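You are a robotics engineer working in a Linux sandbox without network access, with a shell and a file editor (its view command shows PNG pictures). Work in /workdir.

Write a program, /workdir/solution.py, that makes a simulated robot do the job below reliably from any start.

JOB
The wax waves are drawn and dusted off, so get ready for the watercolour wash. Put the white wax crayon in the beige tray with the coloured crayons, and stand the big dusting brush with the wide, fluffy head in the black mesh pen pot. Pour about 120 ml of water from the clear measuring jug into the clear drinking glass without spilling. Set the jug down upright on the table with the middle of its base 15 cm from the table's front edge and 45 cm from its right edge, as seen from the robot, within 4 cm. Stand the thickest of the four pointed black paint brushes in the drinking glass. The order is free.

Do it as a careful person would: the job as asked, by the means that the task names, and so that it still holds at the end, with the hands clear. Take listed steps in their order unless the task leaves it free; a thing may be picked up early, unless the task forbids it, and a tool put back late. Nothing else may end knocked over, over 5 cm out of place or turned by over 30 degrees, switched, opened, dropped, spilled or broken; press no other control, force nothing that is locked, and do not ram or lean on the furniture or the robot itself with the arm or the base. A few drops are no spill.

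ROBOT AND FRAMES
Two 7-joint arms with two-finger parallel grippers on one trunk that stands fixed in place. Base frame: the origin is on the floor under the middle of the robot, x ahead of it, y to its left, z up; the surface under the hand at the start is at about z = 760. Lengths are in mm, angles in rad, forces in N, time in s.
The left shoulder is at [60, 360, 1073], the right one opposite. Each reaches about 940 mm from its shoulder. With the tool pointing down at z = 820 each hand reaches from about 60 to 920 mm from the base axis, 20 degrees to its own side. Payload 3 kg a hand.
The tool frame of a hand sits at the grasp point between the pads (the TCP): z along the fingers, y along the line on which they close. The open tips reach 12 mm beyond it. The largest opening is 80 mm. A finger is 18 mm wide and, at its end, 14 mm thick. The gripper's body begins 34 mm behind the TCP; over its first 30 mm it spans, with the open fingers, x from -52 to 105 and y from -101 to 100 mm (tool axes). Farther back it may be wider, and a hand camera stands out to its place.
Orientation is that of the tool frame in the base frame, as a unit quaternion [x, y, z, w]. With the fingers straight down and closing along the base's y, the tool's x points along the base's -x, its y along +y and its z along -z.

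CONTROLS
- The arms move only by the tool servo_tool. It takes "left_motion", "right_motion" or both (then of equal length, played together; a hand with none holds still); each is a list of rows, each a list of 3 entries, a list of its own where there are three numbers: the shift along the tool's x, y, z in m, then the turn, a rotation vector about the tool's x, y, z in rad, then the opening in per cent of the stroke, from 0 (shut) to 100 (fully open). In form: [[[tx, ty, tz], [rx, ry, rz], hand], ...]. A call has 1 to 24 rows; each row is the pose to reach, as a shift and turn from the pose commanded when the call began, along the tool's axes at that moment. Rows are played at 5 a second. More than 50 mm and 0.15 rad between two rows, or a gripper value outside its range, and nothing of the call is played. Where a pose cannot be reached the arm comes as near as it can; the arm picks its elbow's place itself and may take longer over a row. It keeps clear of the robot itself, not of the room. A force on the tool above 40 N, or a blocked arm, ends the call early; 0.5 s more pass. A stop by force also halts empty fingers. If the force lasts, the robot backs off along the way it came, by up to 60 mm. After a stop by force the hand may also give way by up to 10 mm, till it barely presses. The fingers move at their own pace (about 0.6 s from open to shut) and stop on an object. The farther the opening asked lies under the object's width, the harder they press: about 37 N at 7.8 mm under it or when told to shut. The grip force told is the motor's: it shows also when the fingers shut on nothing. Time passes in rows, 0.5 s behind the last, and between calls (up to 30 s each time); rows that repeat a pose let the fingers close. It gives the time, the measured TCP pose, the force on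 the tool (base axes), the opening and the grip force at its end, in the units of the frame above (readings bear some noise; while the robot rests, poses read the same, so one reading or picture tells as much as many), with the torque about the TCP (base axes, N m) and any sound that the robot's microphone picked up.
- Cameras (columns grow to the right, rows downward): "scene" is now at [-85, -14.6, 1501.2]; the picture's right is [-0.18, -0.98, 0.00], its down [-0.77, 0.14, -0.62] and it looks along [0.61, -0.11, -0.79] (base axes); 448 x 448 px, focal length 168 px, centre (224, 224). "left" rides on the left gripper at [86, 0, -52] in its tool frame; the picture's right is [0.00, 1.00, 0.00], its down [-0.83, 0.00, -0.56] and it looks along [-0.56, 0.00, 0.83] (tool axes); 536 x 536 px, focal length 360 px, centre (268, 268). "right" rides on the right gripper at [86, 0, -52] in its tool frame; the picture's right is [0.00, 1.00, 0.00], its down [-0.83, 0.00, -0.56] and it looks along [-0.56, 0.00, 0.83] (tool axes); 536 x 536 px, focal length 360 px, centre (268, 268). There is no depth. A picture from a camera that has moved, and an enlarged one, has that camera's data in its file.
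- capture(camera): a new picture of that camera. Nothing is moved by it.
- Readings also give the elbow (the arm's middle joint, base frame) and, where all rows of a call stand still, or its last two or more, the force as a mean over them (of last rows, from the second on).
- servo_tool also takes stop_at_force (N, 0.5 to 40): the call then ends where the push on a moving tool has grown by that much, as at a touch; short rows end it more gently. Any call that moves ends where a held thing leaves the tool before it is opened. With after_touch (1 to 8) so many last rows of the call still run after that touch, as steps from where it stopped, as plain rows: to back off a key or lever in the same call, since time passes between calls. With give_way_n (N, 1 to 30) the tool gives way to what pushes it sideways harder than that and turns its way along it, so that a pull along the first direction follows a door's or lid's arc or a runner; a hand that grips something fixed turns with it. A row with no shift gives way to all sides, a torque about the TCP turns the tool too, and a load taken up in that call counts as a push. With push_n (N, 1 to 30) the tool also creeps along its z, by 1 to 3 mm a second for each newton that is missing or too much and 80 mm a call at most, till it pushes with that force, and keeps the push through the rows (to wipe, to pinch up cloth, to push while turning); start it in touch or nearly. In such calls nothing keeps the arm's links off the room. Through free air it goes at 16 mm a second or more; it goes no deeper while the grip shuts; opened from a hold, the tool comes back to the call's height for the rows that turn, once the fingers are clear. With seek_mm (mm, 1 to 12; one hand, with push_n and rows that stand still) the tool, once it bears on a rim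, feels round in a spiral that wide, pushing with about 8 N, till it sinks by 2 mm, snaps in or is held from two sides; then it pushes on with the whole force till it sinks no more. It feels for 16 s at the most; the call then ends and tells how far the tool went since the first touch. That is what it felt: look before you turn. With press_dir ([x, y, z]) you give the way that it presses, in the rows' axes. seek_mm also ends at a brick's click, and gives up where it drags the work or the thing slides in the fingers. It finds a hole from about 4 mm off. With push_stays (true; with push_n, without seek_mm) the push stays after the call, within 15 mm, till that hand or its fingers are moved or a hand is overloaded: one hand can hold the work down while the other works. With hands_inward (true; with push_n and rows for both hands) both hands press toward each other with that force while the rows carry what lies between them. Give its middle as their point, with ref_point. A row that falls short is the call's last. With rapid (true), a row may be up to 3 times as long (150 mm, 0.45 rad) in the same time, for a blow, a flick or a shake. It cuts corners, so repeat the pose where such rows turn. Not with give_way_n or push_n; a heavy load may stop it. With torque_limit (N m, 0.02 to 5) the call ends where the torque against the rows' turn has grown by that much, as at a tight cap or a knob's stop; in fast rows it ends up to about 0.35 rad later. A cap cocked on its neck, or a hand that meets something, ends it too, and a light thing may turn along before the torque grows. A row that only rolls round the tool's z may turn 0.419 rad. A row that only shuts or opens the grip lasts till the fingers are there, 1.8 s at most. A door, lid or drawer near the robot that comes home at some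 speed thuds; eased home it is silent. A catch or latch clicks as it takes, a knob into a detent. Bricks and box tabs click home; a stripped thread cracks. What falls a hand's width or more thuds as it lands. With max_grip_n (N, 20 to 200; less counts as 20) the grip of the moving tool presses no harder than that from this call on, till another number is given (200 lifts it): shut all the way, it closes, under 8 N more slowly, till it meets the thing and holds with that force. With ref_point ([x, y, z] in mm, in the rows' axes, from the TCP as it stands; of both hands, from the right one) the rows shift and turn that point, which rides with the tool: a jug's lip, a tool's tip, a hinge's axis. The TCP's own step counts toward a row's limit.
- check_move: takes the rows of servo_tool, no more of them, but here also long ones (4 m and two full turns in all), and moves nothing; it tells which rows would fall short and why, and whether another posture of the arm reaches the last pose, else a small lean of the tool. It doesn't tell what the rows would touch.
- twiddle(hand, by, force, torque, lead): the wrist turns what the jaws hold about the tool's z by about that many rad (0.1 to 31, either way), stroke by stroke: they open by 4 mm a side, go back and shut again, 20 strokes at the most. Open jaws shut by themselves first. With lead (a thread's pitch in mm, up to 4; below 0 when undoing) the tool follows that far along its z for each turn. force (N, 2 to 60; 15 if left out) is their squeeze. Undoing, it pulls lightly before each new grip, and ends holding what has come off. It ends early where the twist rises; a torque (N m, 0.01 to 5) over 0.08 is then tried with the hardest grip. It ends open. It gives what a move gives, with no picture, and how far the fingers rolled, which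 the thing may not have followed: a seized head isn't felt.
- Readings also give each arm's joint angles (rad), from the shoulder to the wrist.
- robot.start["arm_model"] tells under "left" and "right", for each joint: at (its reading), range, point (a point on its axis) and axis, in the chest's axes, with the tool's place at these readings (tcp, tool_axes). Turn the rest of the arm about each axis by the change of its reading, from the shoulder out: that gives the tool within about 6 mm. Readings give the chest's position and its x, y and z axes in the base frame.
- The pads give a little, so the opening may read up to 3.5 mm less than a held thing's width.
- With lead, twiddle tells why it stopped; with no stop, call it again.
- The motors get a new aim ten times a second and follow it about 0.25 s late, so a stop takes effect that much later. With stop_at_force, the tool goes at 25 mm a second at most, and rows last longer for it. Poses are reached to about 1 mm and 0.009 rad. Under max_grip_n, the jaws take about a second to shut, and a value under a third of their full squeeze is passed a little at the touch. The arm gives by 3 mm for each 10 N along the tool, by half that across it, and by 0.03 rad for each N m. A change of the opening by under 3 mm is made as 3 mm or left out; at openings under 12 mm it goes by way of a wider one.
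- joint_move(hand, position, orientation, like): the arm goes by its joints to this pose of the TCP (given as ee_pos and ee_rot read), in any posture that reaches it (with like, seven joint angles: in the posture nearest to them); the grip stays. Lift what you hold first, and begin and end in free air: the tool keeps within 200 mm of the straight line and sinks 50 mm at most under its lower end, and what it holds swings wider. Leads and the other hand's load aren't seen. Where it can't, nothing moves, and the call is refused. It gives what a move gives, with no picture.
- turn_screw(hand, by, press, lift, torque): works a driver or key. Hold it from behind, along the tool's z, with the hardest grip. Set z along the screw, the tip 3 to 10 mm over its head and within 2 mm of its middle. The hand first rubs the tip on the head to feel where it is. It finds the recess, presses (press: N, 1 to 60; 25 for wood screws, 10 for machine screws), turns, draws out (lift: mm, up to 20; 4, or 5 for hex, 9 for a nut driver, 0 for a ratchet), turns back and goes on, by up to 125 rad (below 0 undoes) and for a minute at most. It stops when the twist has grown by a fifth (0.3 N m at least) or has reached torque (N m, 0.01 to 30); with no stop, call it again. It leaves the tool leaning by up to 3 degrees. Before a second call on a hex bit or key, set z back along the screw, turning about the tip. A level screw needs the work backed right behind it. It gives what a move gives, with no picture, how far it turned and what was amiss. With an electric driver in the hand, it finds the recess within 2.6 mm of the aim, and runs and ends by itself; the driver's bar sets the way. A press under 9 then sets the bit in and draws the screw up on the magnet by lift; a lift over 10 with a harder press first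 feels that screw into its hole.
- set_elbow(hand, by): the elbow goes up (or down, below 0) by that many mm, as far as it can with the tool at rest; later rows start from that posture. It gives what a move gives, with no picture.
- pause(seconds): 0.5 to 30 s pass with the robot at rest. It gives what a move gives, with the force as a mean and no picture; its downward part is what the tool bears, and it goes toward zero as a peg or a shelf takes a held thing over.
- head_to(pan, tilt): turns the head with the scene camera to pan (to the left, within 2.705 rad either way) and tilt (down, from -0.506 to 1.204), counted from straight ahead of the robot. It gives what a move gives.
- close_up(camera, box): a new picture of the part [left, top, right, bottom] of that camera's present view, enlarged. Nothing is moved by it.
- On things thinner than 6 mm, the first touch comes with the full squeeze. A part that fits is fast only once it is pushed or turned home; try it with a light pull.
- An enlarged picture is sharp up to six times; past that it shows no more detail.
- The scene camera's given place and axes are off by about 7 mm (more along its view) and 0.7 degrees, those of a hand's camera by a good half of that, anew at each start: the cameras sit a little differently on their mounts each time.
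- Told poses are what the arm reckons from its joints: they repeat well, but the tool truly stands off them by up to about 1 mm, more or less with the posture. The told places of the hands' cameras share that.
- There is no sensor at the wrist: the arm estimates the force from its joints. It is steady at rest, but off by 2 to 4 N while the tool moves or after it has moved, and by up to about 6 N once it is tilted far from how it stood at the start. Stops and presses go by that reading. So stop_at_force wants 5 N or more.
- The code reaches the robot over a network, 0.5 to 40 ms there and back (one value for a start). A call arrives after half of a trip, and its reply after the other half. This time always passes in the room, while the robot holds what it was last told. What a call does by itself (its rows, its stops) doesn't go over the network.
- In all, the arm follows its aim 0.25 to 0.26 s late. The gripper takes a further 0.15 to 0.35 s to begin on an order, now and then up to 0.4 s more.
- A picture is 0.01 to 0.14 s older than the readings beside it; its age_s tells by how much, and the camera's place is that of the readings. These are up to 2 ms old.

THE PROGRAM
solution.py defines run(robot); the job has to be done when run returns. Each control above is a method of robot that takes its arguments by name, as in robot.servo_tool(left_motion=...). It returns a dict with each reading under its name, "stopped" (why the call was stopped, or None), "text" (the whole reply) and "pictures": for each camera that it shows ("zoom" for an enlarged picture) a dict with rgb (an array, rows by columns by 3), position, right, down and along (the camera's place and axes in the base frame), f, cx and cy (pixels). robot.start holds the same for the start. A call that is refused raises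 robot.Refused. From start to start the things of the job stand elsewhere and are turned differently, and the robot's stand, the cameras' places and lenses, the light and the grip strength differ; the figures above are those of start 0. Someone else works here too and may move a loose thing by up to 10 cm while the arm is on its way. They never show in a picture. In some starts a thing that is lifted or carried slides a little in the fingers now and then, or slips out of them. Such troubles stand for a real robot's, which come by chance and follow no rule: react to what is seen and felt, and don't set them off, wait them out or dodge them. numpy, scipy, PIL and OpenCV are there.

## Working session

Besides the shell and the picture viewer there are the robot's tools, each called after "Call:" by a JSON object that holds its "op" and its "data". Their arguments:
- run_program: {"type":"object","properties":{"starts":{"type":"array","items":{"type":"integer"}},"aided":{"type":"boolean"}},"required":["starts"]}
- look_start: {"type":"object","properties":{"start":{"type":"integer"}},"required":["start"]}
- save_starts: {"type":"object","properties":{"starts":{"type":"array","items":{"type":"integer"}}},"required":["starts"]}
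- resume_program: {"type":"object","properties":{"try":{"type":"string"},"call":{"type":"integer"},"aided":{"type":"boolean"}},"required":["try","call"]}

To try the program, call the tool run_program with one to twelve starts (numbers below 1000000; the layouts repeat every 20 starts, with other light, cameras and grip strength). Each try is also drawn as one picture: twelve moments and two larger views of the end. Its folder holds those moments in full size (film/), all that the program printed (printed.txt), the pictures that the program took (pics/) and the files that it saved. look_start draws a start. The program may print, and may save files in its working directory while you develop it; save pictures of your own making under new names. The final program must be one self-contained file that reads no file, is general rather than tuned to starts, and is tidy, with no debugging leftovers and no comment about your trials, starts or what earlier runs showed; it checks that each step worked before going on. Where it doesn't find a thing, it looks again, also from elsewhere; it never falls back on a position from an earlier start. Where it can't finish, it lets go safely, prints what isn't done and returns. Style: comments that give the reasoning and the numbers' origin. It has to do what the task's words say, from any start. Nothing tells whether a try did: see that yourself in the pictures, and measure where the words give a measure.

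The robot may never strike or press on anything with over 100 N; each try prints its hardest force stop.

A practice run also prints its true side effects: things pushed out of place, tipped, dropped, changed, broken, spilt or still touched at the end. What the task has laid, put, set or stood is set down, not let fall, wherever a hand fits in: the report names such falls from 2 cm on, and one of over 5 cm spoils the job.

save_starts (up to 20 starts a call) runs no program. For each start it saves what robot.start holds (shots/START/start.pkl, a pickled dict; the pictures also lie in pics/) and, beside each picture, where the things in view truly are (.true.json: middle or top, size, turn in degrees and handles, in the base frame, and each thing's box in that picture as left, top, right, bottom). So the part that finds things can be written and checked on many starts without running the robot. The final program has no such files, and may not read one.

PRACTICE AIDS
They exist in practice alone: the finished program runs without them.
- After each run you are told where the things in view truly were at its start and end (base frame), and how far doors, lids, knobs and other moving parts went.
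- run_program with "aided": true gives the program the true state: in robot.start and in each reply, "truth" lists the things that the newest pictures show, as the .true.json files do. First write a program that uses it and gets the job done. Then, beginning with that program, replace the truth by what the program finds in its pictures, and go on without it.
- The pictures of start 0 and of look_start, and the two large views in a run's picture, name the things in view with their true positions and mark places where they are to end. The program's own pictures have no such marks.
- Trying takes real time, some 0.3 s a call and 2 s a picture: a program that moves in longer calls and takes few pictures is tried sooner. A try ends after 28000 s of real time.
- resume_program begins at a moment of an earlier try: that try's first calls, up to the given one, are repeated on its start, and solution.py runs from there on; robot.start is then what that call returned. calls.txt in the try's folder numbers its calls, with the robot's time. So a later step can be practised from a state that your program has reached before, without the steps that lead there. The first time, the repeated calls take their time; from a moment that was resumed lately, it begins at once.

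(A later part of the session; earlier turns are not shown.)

```bash
cd /workdir; cat src/a_geometry.py src/b_vision.py
```

```text
"""Get a craft table ready for a watercolour wash with a two-armed robot.

The white crayon goes into its tray, the dusting brush into the pen pot, 120 ml of
water from the jug into the glass, the jug to its place, the thick brush into the glass.

Every thing is found by fitting a small model of its outline and colours to the
pictures. It is looked at again just before the hand gets there, and once more
afterwards. While one hand holds something, the camera of the other watches it.

Units are mm, rad and N. A pose is a 4 x 4 matrix, in the base frame unless said
otherwise. The sizes of the things were measured in enlarged pictures.
"""
import copy
import functools
import itertools
from dataclasses import dataclass, field, replace

import cv2
import numpy as np
from scipy.optimize import least_squares
from scipy.spatial import cKDTree
from scipy.spatial.transform import Rotation

TABLE = 760.0  # height of the table top
DEG = np.pi / 180
X, Y, Z = np.eye(3)


# ------------------------------------------------------------------ geometry

def unit(v):
    return v / np.maximum(np.linalg.norm(v, axis=-1, keepdims=True), 1e-9)


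def heading(angle):
    """The level unit vector(s) at this azimuth."""
    return np.stack([np.cos(angle), np.sin(angle), np.zeros_like(angle, float)], -1)


def azimuth(v):
    return float(np.arctan2(v[1], v[0]))


def nearest_turn(angle, to=0.0):
    """The same direction as angle, within half a turn of another one."""
    return to + (angle - to + np.pi) % (2 * np.pi) - np.pi


def frame(at=(0, 0, 0), axes=None):
    pose = np.eye(4)
    pose[:3, 3] = at
    if axes is not None:
        pose[:3, :3] = axes
    return pose


def turn(rotation_vector):
    return frame(axes=cv2.Rodrigues(np.asarray(rotation_vector, float))[0])


def rotation_of(pose):
    return Rotation.from_matrix(pose[:3, :3]).as_rotvec()


def inverse(pose):
    return frame(-pose[:3, :3].T @ pose[:3, 3], pose[:3, :3].T)


def place(pose):
    return pose[..., :3, 3]


def raised(pose, height):
    return frame(Z * height) @ pose


def carried(pose, points):
    """Points of a thing's own frame, for one pose or a stack of poses."""
    return points @ np.swapaxes(pose[..., :3, :3], -1, -2) + pose[..., None, :3, 3]


def apart(a, b):
    """Distance and angle between two poses."""
    return np.linalg.norm(place(a) - place(b)), np.linalg.norm(rotation_of(inverse(a) @ b))


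def ramp(value, low, high):
    return np.clip((value - low) / (high - low), 0, 1)


def balls_along(a, b, radius, spacing=None):
    """A rod from a to b as rows of x, y, z and radius."""
    a, b = np.asarray(a, float), np.asarray(b, float)
    count = int(np.ceil(np.linalg.norm(b - a) / (spacing or radius))) + 1
    return np.column_stack([np.linspace(a, b, count), np.full(count, float(radius))])


def balls_at(pose, balls):
    centres = carried(pose, balls[:, :3])
    return np.concatenate([centres, np.broadcast_to(balls[:, 3:], (*centres.shape[:-1], 1))], -1)


def gap(balls, obstacles):
    """The least free distance between a set of balls, or each of a stack of sets, and the obstacles."""
    distance, index = cKDTree(obstacles[:, :3]).query(balls[..., :3], k=3)
    return ((distance - obstacles[index, 3]).min(-1) - balls[..., 3]).min(-1)


def lowest(balls):
    """The height of their underside over the table."""
    return (balls[..., 2] - balls[..., 3]).min(-1) - TABLE


# ------------------------------------------------------------------ the hand's shape

SIDE = {"left": 1, "right": -1}
CAMERA = frame([86, 0, -52]) @ turn(-34.16 * DEG * Y) @ turn(90 * DEG * Z)  # in the tool frame
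DOWN = turn(np.pi * X)  # the fingers straight down, the tool's x along x
WRIST = 207  # from the TCP back to the level of the wrist's joints


def finger_balls(opening):
    """The fingers are 18 x 14 mm at the tip and twice as thick at the root."""
    return np.array([[x, side * (opening / 2 + out), z, r]
                     for side in (-1, 1) for x in (-3, 3)
                     for z, out, r in ((4, 6, 7.5), (-4, 6.5, 7.5), (-16, 14, 10), (-27, 19, 12))])


# The gripper's flat body, the wrist, the camera on its stalk, and the block on the other side.
PALM_BALLS = np.vstack([*(balls_along([0, -81, z], [0, 81, z], 23) for z in (-54, -72, -90)),
                        balls_along([0, 0, -140], [0, 0, -WRIST - 30], 52, 30),
                        balls_along([30, 0, -100], [80, 0, -80], 20), [[97, 0, -66, 27]],
                        balls_along([-38, 0, -56], [-38, 0, -74], 19)])


def hand_balls(*openings):
    return np.vstack([*map(finger_balls, openings), PALM_BALLS])


def tip_height(pose):
    """Of the finger tips' lower corners over the table."""
    return pose[2, 3] + 12 * pose[2, 2] - 9 * abs(pose[2, 0]) - TABLE


def swing_and_yaw(pose):
    """Split a tool pose's turn into a yaw with the fingers straight down, and a swing from there."""
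    axis = np.cross(-Z, pose[:3, 2])
    swing = unit(axis) * np.arctan2(np.linalg.norm(axis), -pose[2, 2])
    return swing, azimuth((turn(-swing) @ pose)[:3, 0])


def looking_at(target, distance, bearing, elevation):
    """The tool pose that puts the hand's camera at this bearing and elevation from a point."""
    outward = heading(bearing) * np.cos(elevation) + Z * np.sin(elevation)
    right = heading(bearing - np.pi / 2)
    return frame(target + outward * distance,
                 np.column_stack([right, np.cross(right, outward), -outward])) @ inverse(CAMERA)


# ------------------------------------------------------------------ pictures

# The grey levels over which each colourless feature sets in. The table top stays under
# about 110, steel is mostly over 120 and paper over 160.
GREYS = {"white": (70, 125), "black": (160, 90), "bare": (135, 110), "grey": (-1, 0)}


def blurred(image, sigma):
    return cv2.GaussianBlur(image, (0, 0), sigma)


class View:
    """A picture, the camera that took it, and the maps that models are scored on."""

    def __init__(self, picture, mount, robot_balls):
        self.rgb = np.asarray(picture["rgb"], np.float32)
        self.told = frame(picture["position"],
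                          np.column_stack([picture[k] for k in ("right", "down", "along")]))
        self.mount = mount  # how the camera sits off its told place; shared by its views
        self.f = picture["f"]
        self.centre = np.array([picture["cx"], picture["cy"]]) - 0.5
        self.robot_balls = robot_balls
        self.clear_to = self.robot_depths()

    def robot_depths(self):
        """For each pixel, the depth at which the robot is in the way."""
        depths = np.full(self.rgb.shape[:2], 3000, np.float32)
        for pixel, depth, radius in sorted(zip(*self.project(self.robot_balls[:, :3]), self.robot_balls[:, 3]),
                                           key=lambda ball: -ball[1]):
            if depth > 1.5 * radius:
                cv2.circle(depths, tuple(map(int, pixel)), int(1.2 * self.f * radius / depth), depth, -1)
        return depths

    def camera(self):
        return self.told @ frame(self.mount[:3]) @ turn(self.mount[3:])

    def project(self, points):
        camera = self.camera()
        local = (points - place(camera)) @ camera[:3, :3]
        return self.centre + self.f * local[..., :2] / np.maximum(local[..., 2:], 1e-3), local[..., 2]

    def sees(self, pixels, depths):
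        return ((depths > 0) & (sample(self.clear_to, pixels) > depths)).astype(np.float32)

    def on_table(self, pixels):
        camera = self.camera()
        rays = np.column_stack([(pixels - self.centre) / self.f, np.ones(len(pixels))]) @ camera[:3, :3].T
        return place(camera) + rays * (TABLE - camera[2, 3]) / rays[:, 2:]

    def scale(self, point):
        """Pixels to the mm at this point."""
        return self.f / np.linalg.norm(point - place(self.told))

    def map(self, kind, sigma=0.0):
        """A feature map, smoothed by about sigma pixels."""
        return self.smoothed(kind, max(0, int(round(2 * np.log2(max(sigma, 0.5) / 0.5)))))

    @functools.lru_cache(maxsize=72)
    def smoothed(self, kind, level):
        return blurred(self.map(kind), 0.5 * 2 ** (level / 2)) if level else self.feature(kind).astype(np.float32)

    def feature(self, kind):
        if kind == "edge":
            return edge_field(self.map("tone"))
        if kind.startswith("not "):
            return 1 - self.map(kind[4:])
        if kind == "busy":
            return np.minimum(1, np.linalg.norm(self.map("edge"), axis=-1))
        if kind == "relief":  # lighter or darker than the surroundings, whatever the exposure
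            logs = 2 * np.log(self.map("tone") + 20)
            return logs - blurred(logs, 25)
        if kind == "tone":  # the root evens out grain and contrast between dark and light parts
            return 16 * np.sqrt(self.rgb.mean(-1))
        r, g, b = cv2.split(blurred(self.rgb, 0.6))
        grey = (r + g + b) / 3
        if kind in GREYS:
            return ramp(grey, *GREYS[kind]) * ramp(np.ptp([r, g, b], axis=0) / (grey + 15), 0.38, 0.26)
        excess = {"warm": r - b, "green": g - np.maximum(r, b), "blue": b - np.maximum(r, g)}[kind]
        return ramp(excess / (grey + 15), 0.2, 0.5)  # a camera's colour cast stays under 0.2


def edge_field(tone):
    """Edge direction as (cos 2a, sin 2a), with a length that saturates at 1.

    Saturation lets the faint outline of glass count as much as black on white, and
    the doubled angle makes both flanks of a thin line add up.
    """
    smooth = blurred(tone, 0.7)
    gx, gy = (cv2.Scharr(smooth, cv2.CV_32F, dx, 1 - dx) / 32 for dx in (1, 0))
    energy = gx * gx + gy * gy
    floor = 1.0 + 12 * np.percentile(energy[::3, ::3], 35)  # well above the grain
    return np.dstack([gx * gx - gy * gy, 2 * gx * gy]) / (0.5 * energy + 0.5 * blurred(energy, 2) + floor)[..., None]


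def sample(image, pixels):
    """The image at a 2-D array of pixel positions; 0 outside."""
    return cv2.remap(image, np.clip(pixels, -9, 9999).astype(np.float32), None, cv2.INTER_LINEAR)


def table_grid(low, high, step, height=0.0):
    xs, ys = (np.arange(a, b, step) for a, b in zip(low, high))
    return np.dstack([*np.meshgrid(xs, ys, indexing="ij"), np.full((len(xs), len(ys)), TABLE + height)])


# ------------------------------------------------------------------ models and their fit

@dataclass
class Part:
    """Points of a thing that show one feature: an edge, a colour or a contrast."""
    kind: str
    points: np.ndarray
    tangents: np.ndarray = None  # of an edge
    spin: int = None             # of a round body: its axis, about which the points turn to the camera
    weight: float = 1.0
    cover: float = 1.0           # the mean over the points that makes a perfect match
    signs: np.ndarray = 1.0      # of a contrast: +1 at the lighter points, -1 at the darker ones


def ring(radius, height, weight=1.0, count=48):
    angles = np.arange(count) * 2 * np.pi / count
    radii = radius(angles) if callable(radius) else np.full(count, radius)
    points = heading(angles) * radii[:, None] + Z * height
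    return Part("edge", points, unit(np.roll(points, 1, 0) - np.roll(points, -1, 0)), weight=weight)


def lines(ends, spacing=5.0, weight=1.0):
    runs = [balls_along(a, b, spacing)[:, :3] for a, b in ends]
    return Part("edge", np.vstack(runs), np.vstack([np.tile(unit(r[-1] - r[0]), (len(r), 1)) for r in runs]),
                weight=weight)


def flanks(profile, start, end, axis=X, weight=0.5):
    """The two outlines of a round body; the profile lists places on the axis with their radii."""
    along = np.linspace(start, end, 12)
    radii = np.interp(along, *np.transpose(profile))
    return [Part("edge", np.outer(along, axis) + np.outer(radii, side * Y), np.tile(axis, (12, 1)),
                 int(axis.argmax()), weight) for side in (1, -1)]


def patch(kind, xs, ys=(0,), height=0.0, weight=1.0):
    return Part(kind, np.array([[x, y, height] for x in xs for y in ys], float), weight=weight)


def contrast(light, dark, ys, height):
    """So many places along a stick are at least a third lighter than as many others."""
    return replace(patch("relief", (*light, *dark), ys, height), cover=0.15, signs=np.repeat([1, -1], len(dark) * len(ys)))


def response(view, kind, points, tangents, sigma):
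    """How well the view shows the feature at each point, and whether it sees the point."""
    pixels, depths = view.project(points)
    seen = view.sees(pixels, depths)
    if not seen.any():
        return seen, seen
    value = sample(view.map(kind, sigma), pixels)
    if kind == "edge":
        u, v = np.moveaxis(unit(view.project(points + tangents)[0] - pixels), -1, 0)
        value = value[..., 0] * (v * v - u * u) - value[..., 1] * 2 * u * v
    return value * seen, seen


def mean_of_seen(part, total, count):
    """What is out of sight scores between a match and a miss."""
    doubt = 0.3 * np.maximum(1 - count, 0)
    return (total + doubt * part.cover * (0.2 if part.kind == "edge" else 0.4)) / (count + doubt)


def joint_score(parts, means):
    """A geometric mean, so that one strong part cannot stand in for a missing one."""
    logs = [part.weight * np.log(np.clip(mean / part.cover, 0, 1) + (0.08 if part.kind == "edge" else 0.03))
            for part, mean in zip(parts, means)]
    return np.exp(sum(logs) / sum(part.weight for part in parts))


def facing(poses, axis, view):
    """The poses, spun about their x (0) or z (2) till y lies across the view; and how far it is side-on."""
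    spun, along = poses.copy(), poses[:, :3, axis]
    aside = np.cross(unit(place(view.told) - place(poses)), along)
    spun[:, :3, 1] = unit(aside)
    spun[:, :3, 2 - axis] = np.cross(along, unit(aside))
    return spun, ramp(np.linalg.norm(aside, axis=-1), 0.2, 0.3)


def part_score(part, views, poses, blur):
    total = count = 0
    for view in views:
        spun, side_on = (poses, 1.0) if part.spin is None else facing(poses, part.spin, view)
        points = carried(spun, part.points)
        tangents = None if part.tangents is None else part.tangents @ np.swapaxes(spun[:, :3, :3], 1, 2)
        value, seen = response(view, part.kind, points, tangents, blur * view.scale(points[0, 0]))
        if part.kind == "relief":  # half a contrast tells nothing
            side_on = side_on * seen.min(1)
        total, count = total + (value * part.signs).mean(1) * side_on, count + seen.mean(1) * side_on
    return mean_of_seen(part, total, count)


def score(parts, views, poses, blur=0.6):
    return np.concatenate([joint_score(parts, [part_score(part, views, batch, blur) for part in parts])
                           for batch in np.array_split(poses, 1 + len(poses) // 500)])


def in_sight(parts, view, pose):
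    """The parts of which the view sees at least half, without those that tell what lies beside the thing."""
    return [part for part in parts if not part.kind.startswith("not ")
            and view.sees(*view.project(carried(pose, part.points)[None])).mean() >= 0.5]


def fit(parts, views, pose, shifts, turns, pivot=None, blurs=(2.0, 1.2, 0.6)):
    """The best pose near a guess, and its score, by the cross-entropy method.

    shifts and turns tell how far the guess may be off along and about the pivot's axes.
    """
    pivot = frame(place(pose)) if pivot is None else pivot
    spread = np.array([*shifts, *turns], float)
    free = np.flatnonzero(spread)
    count = 12 * len(free) ** 2

    def poses_for(steps):
        full = np.zeros((len(steps), 6))
        full[:, free] = steps * spread[free]
        moves = np.tile(np.eye(4), (len(steps), 1, 1))
        moves[:, :3, :3], moves[:, :3, 3] = Rotation.from_rotvec(full[:, 3:]).as_matrix(), full[:, :3]
        return pivot @ moves @ inverse(pivot) @ pose

    rng = np.random.default_rng(0)
    mean, covariance = np.zeros(len(free)), np.eye(len(free))
    for blur in np.repeat(blurs, max(3, len(free) - 1)):
        steps = rng.multivariate_normal(mean, covariance, count)
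        merit = np.log(score(parts, views, poses_for(steps), blur)) - 0.01 * (steps ** 2).sum(1)
        best = steps[np.argsort(-merit)[:count // 6]]
        covariance = 0.2 * covariance + 0.8 * (best - mean).T @ (best - mean) / len(best)
        mean = best.mean(0)
    found = poses_for(mean[None])
    return found[0], float(score(parts, views, found)[0])


def best_fit(parts, views, poses, count, shifts, turns, pivot=None, weights=1.0):
    """Of many poses, refine so many likely ones that differ by over 8 mm; the best of them and its score."""
    points = carried(poses, np.vstack([part.points[[0, -1]] for part in parts]))
    weights = np.broadcast_to(weights, len(poses))
    likely, found = score(parts, views, poses, 2.5) * weights, []
    for _ in range(count):
        index = likely.argmax()
        pose, match = fit(parts, views, poses[index], shifts, turns, poses[index] if pivot is None else pivot)
        found.append((pose, match, match * weights[index]))
        likely[np.linalg.norm(points - points[index], axis=-1).max(1) < 8] = 0
    return max(found, key=lambda entry: entry[2])[:2]


def sweep(thing, views, low, high, others, count):
    """Likely poses of a thing that rests on the table, from trying every place and turn."""
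    step, pad = 3.0, 42  # the pad, in cells, is half the length of the longest thing
    low, high = np.asarray(low, float), np.asarray(high, float)
    layers = {}

    def layer(part, height, tangent=None):
        """The mean of the views on a level plane."""
        key = part.kind, 4 * round(height / 4), tangent
        if key not in layers:
            grid = table_grid(low - pad * step, high + pad * step, step, key[1])
            middle = grid[len(grid) // 2].mean(0)
            pairs = [response(view, part.kind, grid, None if tangent is None else heading(tangent),
                              (1 if tangent is None else 2) * view.scale(middle)) for view in views]
            layers[key] = mean_of_seen(part, *np.sum(pairs, 0, np.float32))
        return layers[key]

    def shifted(image, point):
        i, j = np.round(point[:2] / step).astype(int) + pad
        return image[i:i + image.shape[0] - 2 * pad, j:j + image.shape[1] - 2 * pad]

    def part_map(part, pose):
        points = carried(pose, part.points) - Z * TABLE
        if part.kind != "edge":
            shares = np.full(len(points), part.signs / len(points), np.float32)
            return sum(share * shifted(layer(part, p[2]), p) for p, share in zip(points, shares))
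        tangents = part.tangents @ pose[:3, :3].T
        angles = 2 * np.arctan2(tangents[:, 1], tangents[:, 0]).astype(np.float32)
        return sum(np.cos(a) * shifted(layer(part, p[2], 0.0), p) + np.sin(a) * shifted(layer(part, p[2], 45 * DEG), p)
                   for p, a in zip(points, angles)) / len(points)

    parts = [part for part in thing.parts if part.spin != 2]  # upright flanks lie in no level plane
    yaws = np.arange(thing.yaw_steps) * 2 * np.pi / thing.yaw_steps
    best = which = 0
    for index, yaw in enumerate(yaws):
        scores = joint_score(parts, [part_map(part, thing.resting(0, 0, yaw)) for part in parts])
        best, which = np.maximum(best, scores), np.where(scores > best, index, which)
    poses = []
    while len(poses) < count and best.max() > 0:
        i, j = np.unravel_index(best.argmax(), best.shape)
        cv2.circle(best, (int(j), int(i)), 4, 0, -1)
        pose = thing.resting(low[0] + i * step, low[1] + j * step, yaws[which[i, j]])
        if not any(thing.coincides(pose, other) for other in others):
            poses.append(pose)
    return poses


def settle(thing, views, pose):
    """Refine the place and turn of a thing at rest."""
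    return fit(thing.parts, views, thing.resting_under(pose),
               (3, 3, 0), (0, 0, 0 if thing.yaw_steps == 1 else np.pi / thing.yaw_steps))


def search(thing, views, low, high, others):
    """The best match for a thing in a part of the table that no other thing explains, and its score."""
    matches = [settle(thing, views, pose) for pose in sweep(thing, views, low, high, others, 8)]
    return max(matches, key=lambda match: match[1], default=(None, 0.0))


def fit_perch(thing, views):
    """Find how high and how steeply a stick lies near its place, from the views of two sides."""
    around = place(thing.pose)[:2]
    poses = [pose @ turn(pitch * DEG * Y) for lift in range(0, 41, 8) for pose in sweep(
        replace(thing, perch=frame(lift * Z)), views, around - 40, around + 40, [], 2) for pitch in range(-15, 16, 3)]
    pose, match = best_fit(thing.parts, views, np.array(poses), 4, (3, 2, 3), (0, 2 * DEG, 2 * DEG))
    if match >= 0.9 * thing.least_score:  # the clutter under it spoils its outline
        thing.perch = thing.perch @ inverse(thing.resting_under(pose)) @ pose
        thing.pose = pose
```

```bash
cd /workdir; cat src/c_things.py src/d_table.py src/f_arm.py
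```

```text
# ------------------------------------------------------------------ the things

@dataclass(eq=False)
class Thing:
    """A vessel has its origin under its base; a stick at its middle, with x toward its head."""
    name: str
    parts: list
    balls: np.ndarray        # its bulk, to keep clear of
    yaw_steps: int           # turns to try in a search; 1 for a round thing
    least_score: float       # a match under this is something else
    rest: np.ndarray = field(default_factory=frame)  # how it lies on the table
    profile: tuple = ()      # places along its axis, with the radius there (inside, of a cup)
    pose: np.ndarray = None  # where it was last seen
    fallen: bool = False     # it was not set down where it is
    perch: np.ndarray = field(default_factory=frame)  # how something under it lifts and tilts it

    def resting(self, x, y, yaw):
        return frame([x, y, TABLE]) @ turn(yaw * Z) @ self.rest @ self.perch

    def resting_under(self, pose):
        return self.resting(*place(pose)[:2], azimuth(pose[:3, 0]))

    def leeway(self):
        """How far from its last place it may be: someone moves things by up to 100 mm, and what falls rolls on."""
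        return 260 if self.fallen else 130

    def height(self):
        """Of its top over the table, as it stands now."""
        return (balls_at(self.pose, self.balls) @ [0, 0, 1, 1]).max() - TABLE

    def distance(self, point):
        """Of its middle from a point, as seen from above."""
        return np.linalg.norm((place(self.pose) - point)[:2])

    def shift(self, pose_a, pose_b):
        """How far any part of it moves from one pose to the other."""
        return np.linalg.norm(carried(pose_a, self.balls[:, :3]) - carried(pose_b, self.balls[:, :3]), axis=1).max()

    def radius(self, along):
        return np.interp(along, *np.transpose(self.profile))

    def coincides(self, pose, other):
        """Whether most of this thing, at that pose, would lie in the other's place."""
        taken = cv2.convexHull(balls_at(other.pose, other.balls)[:, :2].astype(np.float32))
        points = balls_at(pose, self.balls)[::1 + len(self.balls) // 24, :2]
        return np.mean([cv2.pointPolygonTest(taken, tuple(map(float, p)), True) > -8 for p in points]) > 0.5


def wall_balls(base_radius, rim_radius, height):
    return np.array([[*(heading(a) * (np.interp(z, [0, height], [base_radius, rim_radius]) - 4) + Z * z), 5]
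                     for z in np.linspace(5, height - 4, int(height / 12)) for a in np.arange(0, 360, 12) * DEG])


def stick(name, profile, parts, yaw_steps, least_score, rest):
    along = np.arange(profile[0][0], profile[-1][0], 5.0)
    balls = np.column_stack([np.outer(along, X), np.interp(along, *np.transpose(profile))])
    return Thing(name, [replace(part, spin=0) for part in parts], balls, yaw_steps, least_score, rest, profile)


def across(profile, places, weight=1.0):
    """Short edges across the top of a stick, where its colour changes."""
    radii = np.interp(places, *np.transpose(profile))
    return lines([([s, -0.6 * r, 0.8 * r], [s, 0.6 * r, 0.8 * r]) for s, r in zip(places, radii)], 2.0, weight)


def make_glass():
    parts = [ring(38.7, 91.5, 1.5), ring(33, 12), *flanks([(0, 35.5), (92, 39.5)], 15, 85, Z, 0.3)]
    return Thing("glass", parts, wall_balls(36, 40, 92), 1, 0.45, profile=((12, 33), (92, 37)))


def make_pot():
    parts = [ring(40.5, 97, 1.5), ring(37.5, 97), ring(39, 3), *flanks([(0, 39.5), (98, 39.5)], 15, 85, Z, 0.3),
             Part("black", ring(39, 97).points, weight=0.5), patch("black", (-20, 0, 20), (-20, 0, 20), 4, 0.5)]
    return Thing("pen pot", parts, wall_balls(40, 41, 98), 1, 0.58, profile=((4, 38), (98, 37.5)))


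JUG_LIP = np.array([-72.0, 0, 145])  # the jug's x points to its handle


def make_jug():
    def rim(angles):
        return np.interp(np.abs(angles - np.pi), np.array([0, 6, 20, 32]) * DEG, [71, 69.5, 61.5, 59])

    handle = lines([([63, y, 136], [92, y, 136]) for y in (-11, 11)] + [([100, -8, 122], [100, 8, 122])])
    parts = [ring(rim, 144.5, 3, 72), handle, *flanks([(0, 51), (145, 59.5)], 15, 125, Z, 0.4)]
    balls = np.vstack([wall_balls(51, 60, 145), balls_along([65, 0, 132], [92, 0, 130], 13),
                       balls_along([93, 0, 125], [93, 0, 38], 13), [[-65, 0, 139, 8]]])
    return Thing("jug", parts, balls, 60, 0.45)


def make_tray():
    corners = [[74 * a, 51.5 * b, 18] for a, b in ((1, 1), (1, -1), (-1, -1), (-1, 1))]
    body = (-14, -7, 0, 7, 14)  # the coloured crayons lie side by side in the half toward -x
    sides = list(zip(corners, corners[1:] + corners[:1]))
    parts = [*(lines([ends], 8.0, 0.7) for ends in sides),
             patch("green", (-18,), body, 8, 0.2), patch("blue", (-29.5,), body, 8, 0.2),
             patch("warm", (-41, -52.5, -64), body, 8), patch("not black", (10, 35, 60), (-30, 0, 30), 2, 0.5)]
    balls = np.vstack([*(balls_along(*np.subtract(ends, drop * Z), 2, 5) for ends in sides for drop in (5, 12)),
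                       *(balls_along([x, -42, 6], [x, 42, 6], 4.5, 7) for x in np.linspace(-18, -64, 5))])
    return Thing("tray", parts, balls, 72, 0.68)


def make_crayon():
    """White on white paper: it is known by the two black bands on its wrapper."""
    profile = ((-44, 4.2), (33, 4.2), (44, 1.5))
    top = (-2.4, -0.8, 0.8, 2.4)
    back, front = (-35, -33, -28, -26), (14, 16, 21, 23)
    parts = [contrast((-42, -41, -40, -39), back, top, 3), contrast((-22, -21, -20, -19), back, top, 3),
             contrast((7, 8, 9, 10), front, top, 3), contrast((28, 30, 32, 34), front, top, 3),
             patch("white", (-41, -20, -12, 2, 9, 30, 34), (-2, 2), 3, 2), patch("grey", range(-40, 41, 5), (0,), 3, 2),
             *(patch("not busy", range(-40, 41, 10), (side,), -3) for side in (-16, 16)),
             *flanks(profile, -42, 34), across(profile, [-36, -29, 12.5, 19.5])]
    return stick("white crayon", profile, parts, 60, 0.83, frame(Z * 7))


def make_duster():
    profile = ((-100, 3.2), (-50, 7.3), (-20, 9.6), (0, 10), (24, 8.4), (60, 7), (90, 17), (102, 6))
    parts = [patch("warm", (67, 74), (-4, 4), 4), patch("warm", (82, 90), (-10, 0, 10)),
             patch("white", (36, 42, 48, 54), (-2, 2), 5), patch("black", range(-90, 20, 10), weight=1.5),
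             *flanks(profile, -95, 20), *flanks(profile, 26, 85), across(profile, [24, 60], 0.3)]
    return stick("dusting brush", profile, parts, 90, 0.76, frame(Z * 10) @ turn(-3 * DEG * Y))


def make_paint_brush():
    """Only the thickest of the pointed brushes fills this outline: 12 mm wide, with a 34 mm head."""
    profile = ((-116, 2), (-50, 4.8), (-10, 5.9), (35, 5.5), (78, 4.3), (92, 5.9), (114, 0.5))
    parts = [patch("warm", (83, 93, 104)), patch("warm", (89, 96), (-3.5, 3.5)),
             patch("white", (47, 55, 63, 71), (0,), 4), patch("black", range(-90, 30, 10), weight=1.5),
             patch("not warm", (80, 90, 100), (-11, 11)),
             *flanks(profile, -105, 28), *flanks(profile, 36, 98), across(profile, [35, 78], 0.3)]
    return stick("thick paint brush", profile, parts, 120, 0.78, frame(Z * 6))


# ------------------------------------------------------------------ the table and the cameras' mounts

def find_corner(views):
    """The table's front right corner as a pose: x along the right edge, y along the front one."""
    def side(direction, inward, length):
        run = np.outer(np.arange(30, length, 15.0), direction)
        return [lines([(run[0], run[-1])], 10.0),
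                Part("bare", np.vstack([run + inward * d for d in (10, 40, 100)])),
                Part("not bare", np.vstack([run - inward * d for d in (10, 20)]))]

    def best_of(parts, places):
        poses = np.array([frame([x, y, TABLE]) for x, y in places])
        return poses[score(parts, views, poses, 4.0).argmax()]

    front, right = side(Y, X, 800), side(X, Y, 400)
    x = place(best_of(front, [(x, -500) for x in range(120, 520, 3)]))[0]
    guess = best_of(right, [(x, y) for y in range(-1100, -400, 3)])
    return fit(front + right, views, guess, (4, 4, 0), (0, 0, 0.5 * DEG), blurs=(4, 2, 1.5))


def table_matches(views, corner):
    """Pairs of pixels at which two views show the same blotch of the table top."""
    step, half, reach = 2.0, 14, 12  # mm a cell; half a patch and the search range, in cells
    grid = table_grid(place(corner)[:2] - 10, [place(corner)[0] + 480, 500], step)
    inside = (grid[..., :2] > place(corner)[:2] + 15).all(-1)
    flats = []
    for view in views:
        pixels, depths = view.project(grid)
        tone = sample(view.map("tone", view.scale(grid.mean((0, 1)))), pixels)
        smooth = np.abs(blurred(tone, 0.8) - blurred(tone, 2.5)) < 5  # sharp detail is a thing, off the plane
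        usable = inside & smooth & (view.sees(pixels, depths) * sample(view.map("bare", 2), pixels) > 0.6)
        usable = cv2.erode(usable.astype(np.float32), np.ones((5, 5)))
        local_mean = blurred(tone * usable, 6) / (blurred(usable, 6) + 1e-3)
        flats.append((blurred((tone - local_mean) * usable, 1), cv2.blur(usable, (2 * half, 2 * half)) > 0.95))
    matches = []
    for (a, (image_a, ok_a)), (b, (image_b, ok_b)) in itertools.combinations(zip(views, flats), 2):
        pairs, wide = [], half + reach
        for i, j in itertools.product(*(range(wide, n - wide, half) for n in inside.shape)):
            if not (ok_a[i, j] and ok_b[i, j]):
                continue
            alike = cv2.matchTemplate(image_b[i - wide:i + wide + 1, j - wide:j + wide + 1],
                                      image_a[i - half:i + half + 1, j - half:j + half + 1], cv2.TM_CCOEFF_NORMED)
            u, v = np.unravel_index(alike.argmax(), alike.shape)
            if alike[u, v] > 0.7 and 0 < u < 2 * reach and 0 < v < 2 * reach:
                peak = [k + (c[0] - c[2]) / (2 * (c[0] - 2 * c[1] + c[2]) - 1e-9) - reach
                        for k, c in ((u, alike[u - 1:u + 2, v]), (v, alike[u, v - 1:v + 2]))]
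                pairs.append((grid[i, j], grid[i, j] + step * np.array([*peak, 0])))
        if pairs:
            here, there = map(np.array, zip(*pairs))
            matches.append((a, a.project(here)[0], b, b.project(there)[0]))
    return matches


# The edges of an open finger that its camera sees, and a point in each finger, in the tool frame.
FINGER_EDGES = np.array([[[9, 52.5, 8.4], [9, 39, 8.4]], [[9, 52.6, 8], [9, 52.6, -6]], [[9, 47.7, 8], [9, 47.7, -6]],
                         [[9, 46.9, -6.3], [-9, 47.3, -5.8]], [[-9, 47.3, -5.8], [-9, 39.3, -5.6]],
                         [[-9, 39.3, -5.6], [-9, 39.3, 0.5]], [[-9, 46.9, -6.5], [-9, 52.4, -16.4]]])
FINGER_POINTS = np.outer([47, -47], Y)


def sight_fingers(views):
    """One of a hand's views, put into its tool frame, and the pixels at which FINGER_POINTS show."""
    views = [copy.copy(view) for view in views]
    for view in views:
        view.told, view.clear_to = CAMERA, np.full_like(view.clear_to, 3000)
    parts = [lines(FINGER_EDGES * [1, side, 1], 1.0) for side in (1, -1)]
    poses = np.array([frame(CAMERA[:3, :3] @ shift)
                      for shift in itertools.product(range(-11, 12), range(-11, 12), np.arange(-18, 19, 1.5))])
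    guess = poses[score(parts, views, poses).argmax()]
    pose, _ = fit(parts, views, guess, (0.7, 0.7, 1), (0, 0, 0.4 * DEG), CAMERA, (0.5, 0.3, 0.15))
    return views[0], views[0].project(carried(pose, FINGER_POINTS))[0]


def calibrate(mounts, views, corner):
    """Correct the hand cameras' mounts till the fingers show where they are and all views agree on the table."""
    spread = np.tile([4, 4, 5] + [0.4 * DEG] * 3, len(mounts))  # as the robot's description gives it
    by_hand = [[view for view in views if view.mount is mount] for mount in mounts]
    fingers = [sight_fingers(own) for own in by_hand if own]

    def misfit(values, matches):
        for mount, value in zip(mounts, np.split(values * spread, len(mounts))):
            mount[:] = value
        gaps = np.vstack([(view.project(FINGER_POINTS)[0] - pixels) / 1.5 for view, pixels in fingers]
                         + [(a.on_table(here) - b.on_table(there))[:, :2] for a, here, b, there in matches])
        on_table = gaps[2 * len(fingers):]
        on_table /= (1 + (on_table ** 2).sum(1, keepdims=True)) ** 0.35  # false matches count for little
        return np.concatenate([gaps.ravel(), values])

    values = np.zeros(len(spread))
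    for with_table in (False, True, True):  # each round brings more matches within reach of the next
        matches = table_matches(views, corner) if with_table else []
        values = least_squares(misfit, values, args=(matches,), max_nfev=25).x
        misfit(values, matches)
        for view in views:
            view.clear_to = view.robot_depths()


# ------------------------------------------------------------------ the arms

class Trouble(Exception):
    """A step did not go as planned."""


class Lost(Trouble):
    """A thing is nowhere to be seen, so that it is no use to try again at once."""


class Kinematics:
    """An arm's model, to rank many poses at once; check_move then has the last word."""

    def __init__(self, model, chest, side):
        self.side = side
        self.at, self.limits = np.array(model["at"]), np.array(model["range"])
        self.limits[3, 0], self.limits[5, 0] = 0.5, 0.1  # short of a stretched elbow or wrist
        self.points = carried(chest, np.array(model["point"]))
        self.axes = unit(np.array(model["axis"])) @ chest[:3, :3].T
        self.tool = chest @ frame(model["tcp"], np.transpose(model["tool_axes"]))
        self.pedestal = balls_along(self.points[0] - 330 * Z, self.points[0] + 50 * Z, 90, 50)

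    def forward(self, joints):
        """Tool poses, and the point and axis of every joint, for rows of joint angles."""
        pose, points, axes = np.tile(np.eye(4), (len(joints), 1, 1)), [], []
        for point, axis, angles in zip(self.points, self.axes, (joints - self.at).T):
            points.append(pose[:, :3, :3] @ point + place(pose))
            axes.append(pose[:, :3, :3] @ axis)
            link = np.tile(np.eye(4), (len(joints), 1, 1))
            link[:, :3, :3] = Rotation.from_rotvec(np.outer(angles, axis)).as_matrix()
            link[:, :3, 3] = point - link[:, :3, :3] @ point
            pose = pose @ link
        return pose @ self.tool, np.stack(points, 1), np.stack(axes, 1)

    def bearing(self, pose):
        """Of the wrist from the shoulder."""
        return azimuth(place(pose) - WRIST * pose[:3, 2] - self.points[0])

    def solve(self, poses):
        """Joint angles with the elbow straight up, and how far they stay from their limits."""
        joints = np.array([[-self.side * self.bearing(pose), 0.2, 0, 1.8, 0, 1.2,
                            self.side * (swing_and_yaw(pose)[1] - self.bearing(pose) - np.pi)] for pose in poses])
        lever = 200.0  # mm that weigh as much as a radian
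        for _ in range(18):
            tools, points, axes = self.forward(joints)
            twist = Rotation.from_matrix(poses[:, :3, :3] @ np.swapaxes(tools[:, :3, :3], 1, 2)).as_rotvec()
            error = np.hstack([(place(poses) - place(tools)) / lever, twist])
            slopes = np.concatenate([np.cross(axes, place(tools)[:, None] - points) / lever, axes], -1)
            slopes[:, 2] = 0  # the third joint would swing the elbow aside
            step = np.linalg.solve(slopes @ np.swapaxes(slopes, 1, 2) + 0.003 * np.eye(7),
                                   slopes @ error[..., None])[..., 0]
            joints += step / np.maximum(1, np.abs(step).max(1, keepdims=True) / 0.35)
        joints[:, 6] = nearest_turn(joints[:, 6], self.limits[6].mean())
        leeway = [1, 1, 1, 3, 1, 1, 1]  # a nearly folded elbow still works well
        margin = np.minimum(joints - self.limits[:, 0], (self.limits[:, 1] - joints) * leeway).min(1)
        return joints, np.where(np.abs(error).max(1) < 0.01, margin, -1.0)

    def forearm_balls(self, joints):
        points = self.forward(joints)[1]
        centres = np.linspace(points[:, 3], points[:, 5], 8, axis=1)
        return np.concatenate([centres, np.full((len(joints), 8, 1), 75.0)], -1)

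    def upper_balls(self, joints):
        points = self.forward(joints[None])[1][0]
        return np.vstack([self.pedestal, balls_along(points[0], points[3], 80, 50)])


def eased(count):
    """Shares of a way, one a row, with a gentle start and end; no step is over 1 / count."""
    steps = np.concatenate([[0.4], np.ones(int(np.ceil(count))), [0.4]]) if count > 1 else np.ones(1)
    return np.cumsum(steps) / steps.sum()


def straight(start, goal, step, spin=0.1):
    """Rows from one pose to another, at most step mm and spin rad apart."""
    distance, angle = apart(start, goal)
    twist = rotation_of(inverse(start) @ goal)
    return [frame((place(goal) - place(start)) * share) @ start @ turn(twist * share)
            for share in eased(max(distance / step, angle / spin))]


class Hand:
    """One arm with its gripper and camera."""

    def __init__(self, robot, name, readings):
        self.robot, self.name, self.readings = robot, name, readings
        chest = frame(readings["chest position"], np.transpose(readings["chest axes"]))
        self.arm = Kinematics(robot.start["arm_model"][name], chest, SIDE[name])
        self.other = None
        self.mount = np.zeros(6)
        self.asked_opening = self.opening()
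        self.load = None  # the thing that it holds
        self.held = None  # that thing's pose in the tool frame
        self.width = None  # the opening at which the fingers met it

    def pose(self):
        return frame(self.readings[self.name + "_ee_pos"],
                     Rotation.from_quat(self.readings[self.name + "_ee_rot"]).as_matrix())

    def joints(self):
        return np.array(self.readings[self.name + "_joint angles"])

    def opening(self):
        return self.readings[self.name + "_opening"]

    def shape(self):
        """The hand and its load, in the tool frame."""
        balls = hand_balls(self.opening())
        return balls if self.load is None else np.vstack([balls, balls_at(self.held, self.load.balls)])

    def body(self):
        """The whole arm as it stands."""
        return np.vstack([balls_at(self.pose(), hand_balls(self.opening())),
                          self.arm.forearm_balls(self.joints()[None])[0], self.arm.upper_balls(self.joints())])

    def look(self, point=None, reach=None):
        """A picture; given a point, one enlarged to so many mm around it."""
        if point is None:
            picture = self.robot.capture(camera=self.name)["pictures"][self.name]
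        else:
            lens = self.robot.start["pictures"][self.name]
            local = carried(inverse(self.pose() @ CAMERA), point[None])[0]
            half = int(min(lens["cx"], lens["f"] * reach / local[2]))
            u, v = map(int, np.clip(lens["cx"] + lens["f"] * local[:2] / local[2], half, 2 * lens["cx"] - half))
            picture = self.robot.close_up(camera=self.name,
                                          box=[u - half, v - half, u + half, v + half])["pictures"]["zoom"]
        fingers = balls_at(self.pose(), finger_balls(self.opening()))
        return View(picture, self.mount, np.vstack([fingers, self.arm.pedestal, self.other.body()]))

    def rows(self, poses):
        percent, rows, twist = float(np.clip(self.asked_opening / 0.8, 0, 100)), [], np.zeros(3)
        for step in inverse(self.pose()) @ np.array(poses):
            short = rotation_of(step)  # past half a turn, the way round has to stay that of the last row
            twist = min((short, short - 2 * np.pi * unit(short)), key=lambda way: np.linalg.norm(way - twist))
            rows.append([(place(step) / 1000).tolist(), twist.tolist(), percent])
        return {self.name + "_motion": rows}

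    def can_follow(self, poses, then=()):
        """Ask the robot whether the arm can go this way, and on through a few more poses."""
        picks = np.unique(np.linspace(0, len(poses) - 1, 24 - len(then)).round().astype(int))
        reply = self.robot.check_move(**self.rows([poses[k] for k in picks] + list(then)))
        return not any("would fall short" in key for key in reply)

    def follow(self, poses, **options):
        """Play the rows. Returns whether they ran to their end, which only a touch that was asked for prevents."""
        for first in range(0, len(poses), 24):
            rows = poses[first:first + 24]
            self.readings.update(self.robot.servo_tool(**self.rows(rows), **options))
            if self.load is not None and self.opening() < 0.5 * self.width - 1:
                thing, self.load = self.load, None
                thing.pose, thing.fallen = thing.resting_under(self.pose() @ self.held), True
                raise Trouble(f"the {thing.name} slipped out of the fingers")
            if self.readings["stopped"]:
                if "stop_at_force" in options:
                    return False
                raise Trouble(f"the {self.name} arm was stopped: {self.readings['stopped']}")
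            distance, angle = apart(self.pose(), rows[-1])
            if distance > 8 or angle > 0.06:  # far more than a load bends the arm
                raise Trouble(f"the {self.name} arm fell short")
        return True

    def move(self, goal, step=30.0):
        self.follow(straight(self.pose(), goal, step))

    def feel_toward(self, goal, step=5.0):
        """Go slowly till the goal or a touch, and return how far off the goal still is.

        The force reading wanders, so a stop is taken for a touch only when it comes again at the same place.
        """
        left = np.inf
        while not self.follow(straight(self.pose(), goal, step), stop_at_force=6.0):
            before, left = left, apart(self.pose(), goal)[0]
            if before - left < 2.0 or left < 1.0:
                return left
        return 0.0

    def set_opening(self, opening):
        if abs(opening - self.asked_opening) > 1:
            self.asked_opening = opening
            self.follow([self.pose()] * 5)  # the fingers need up to a second
```

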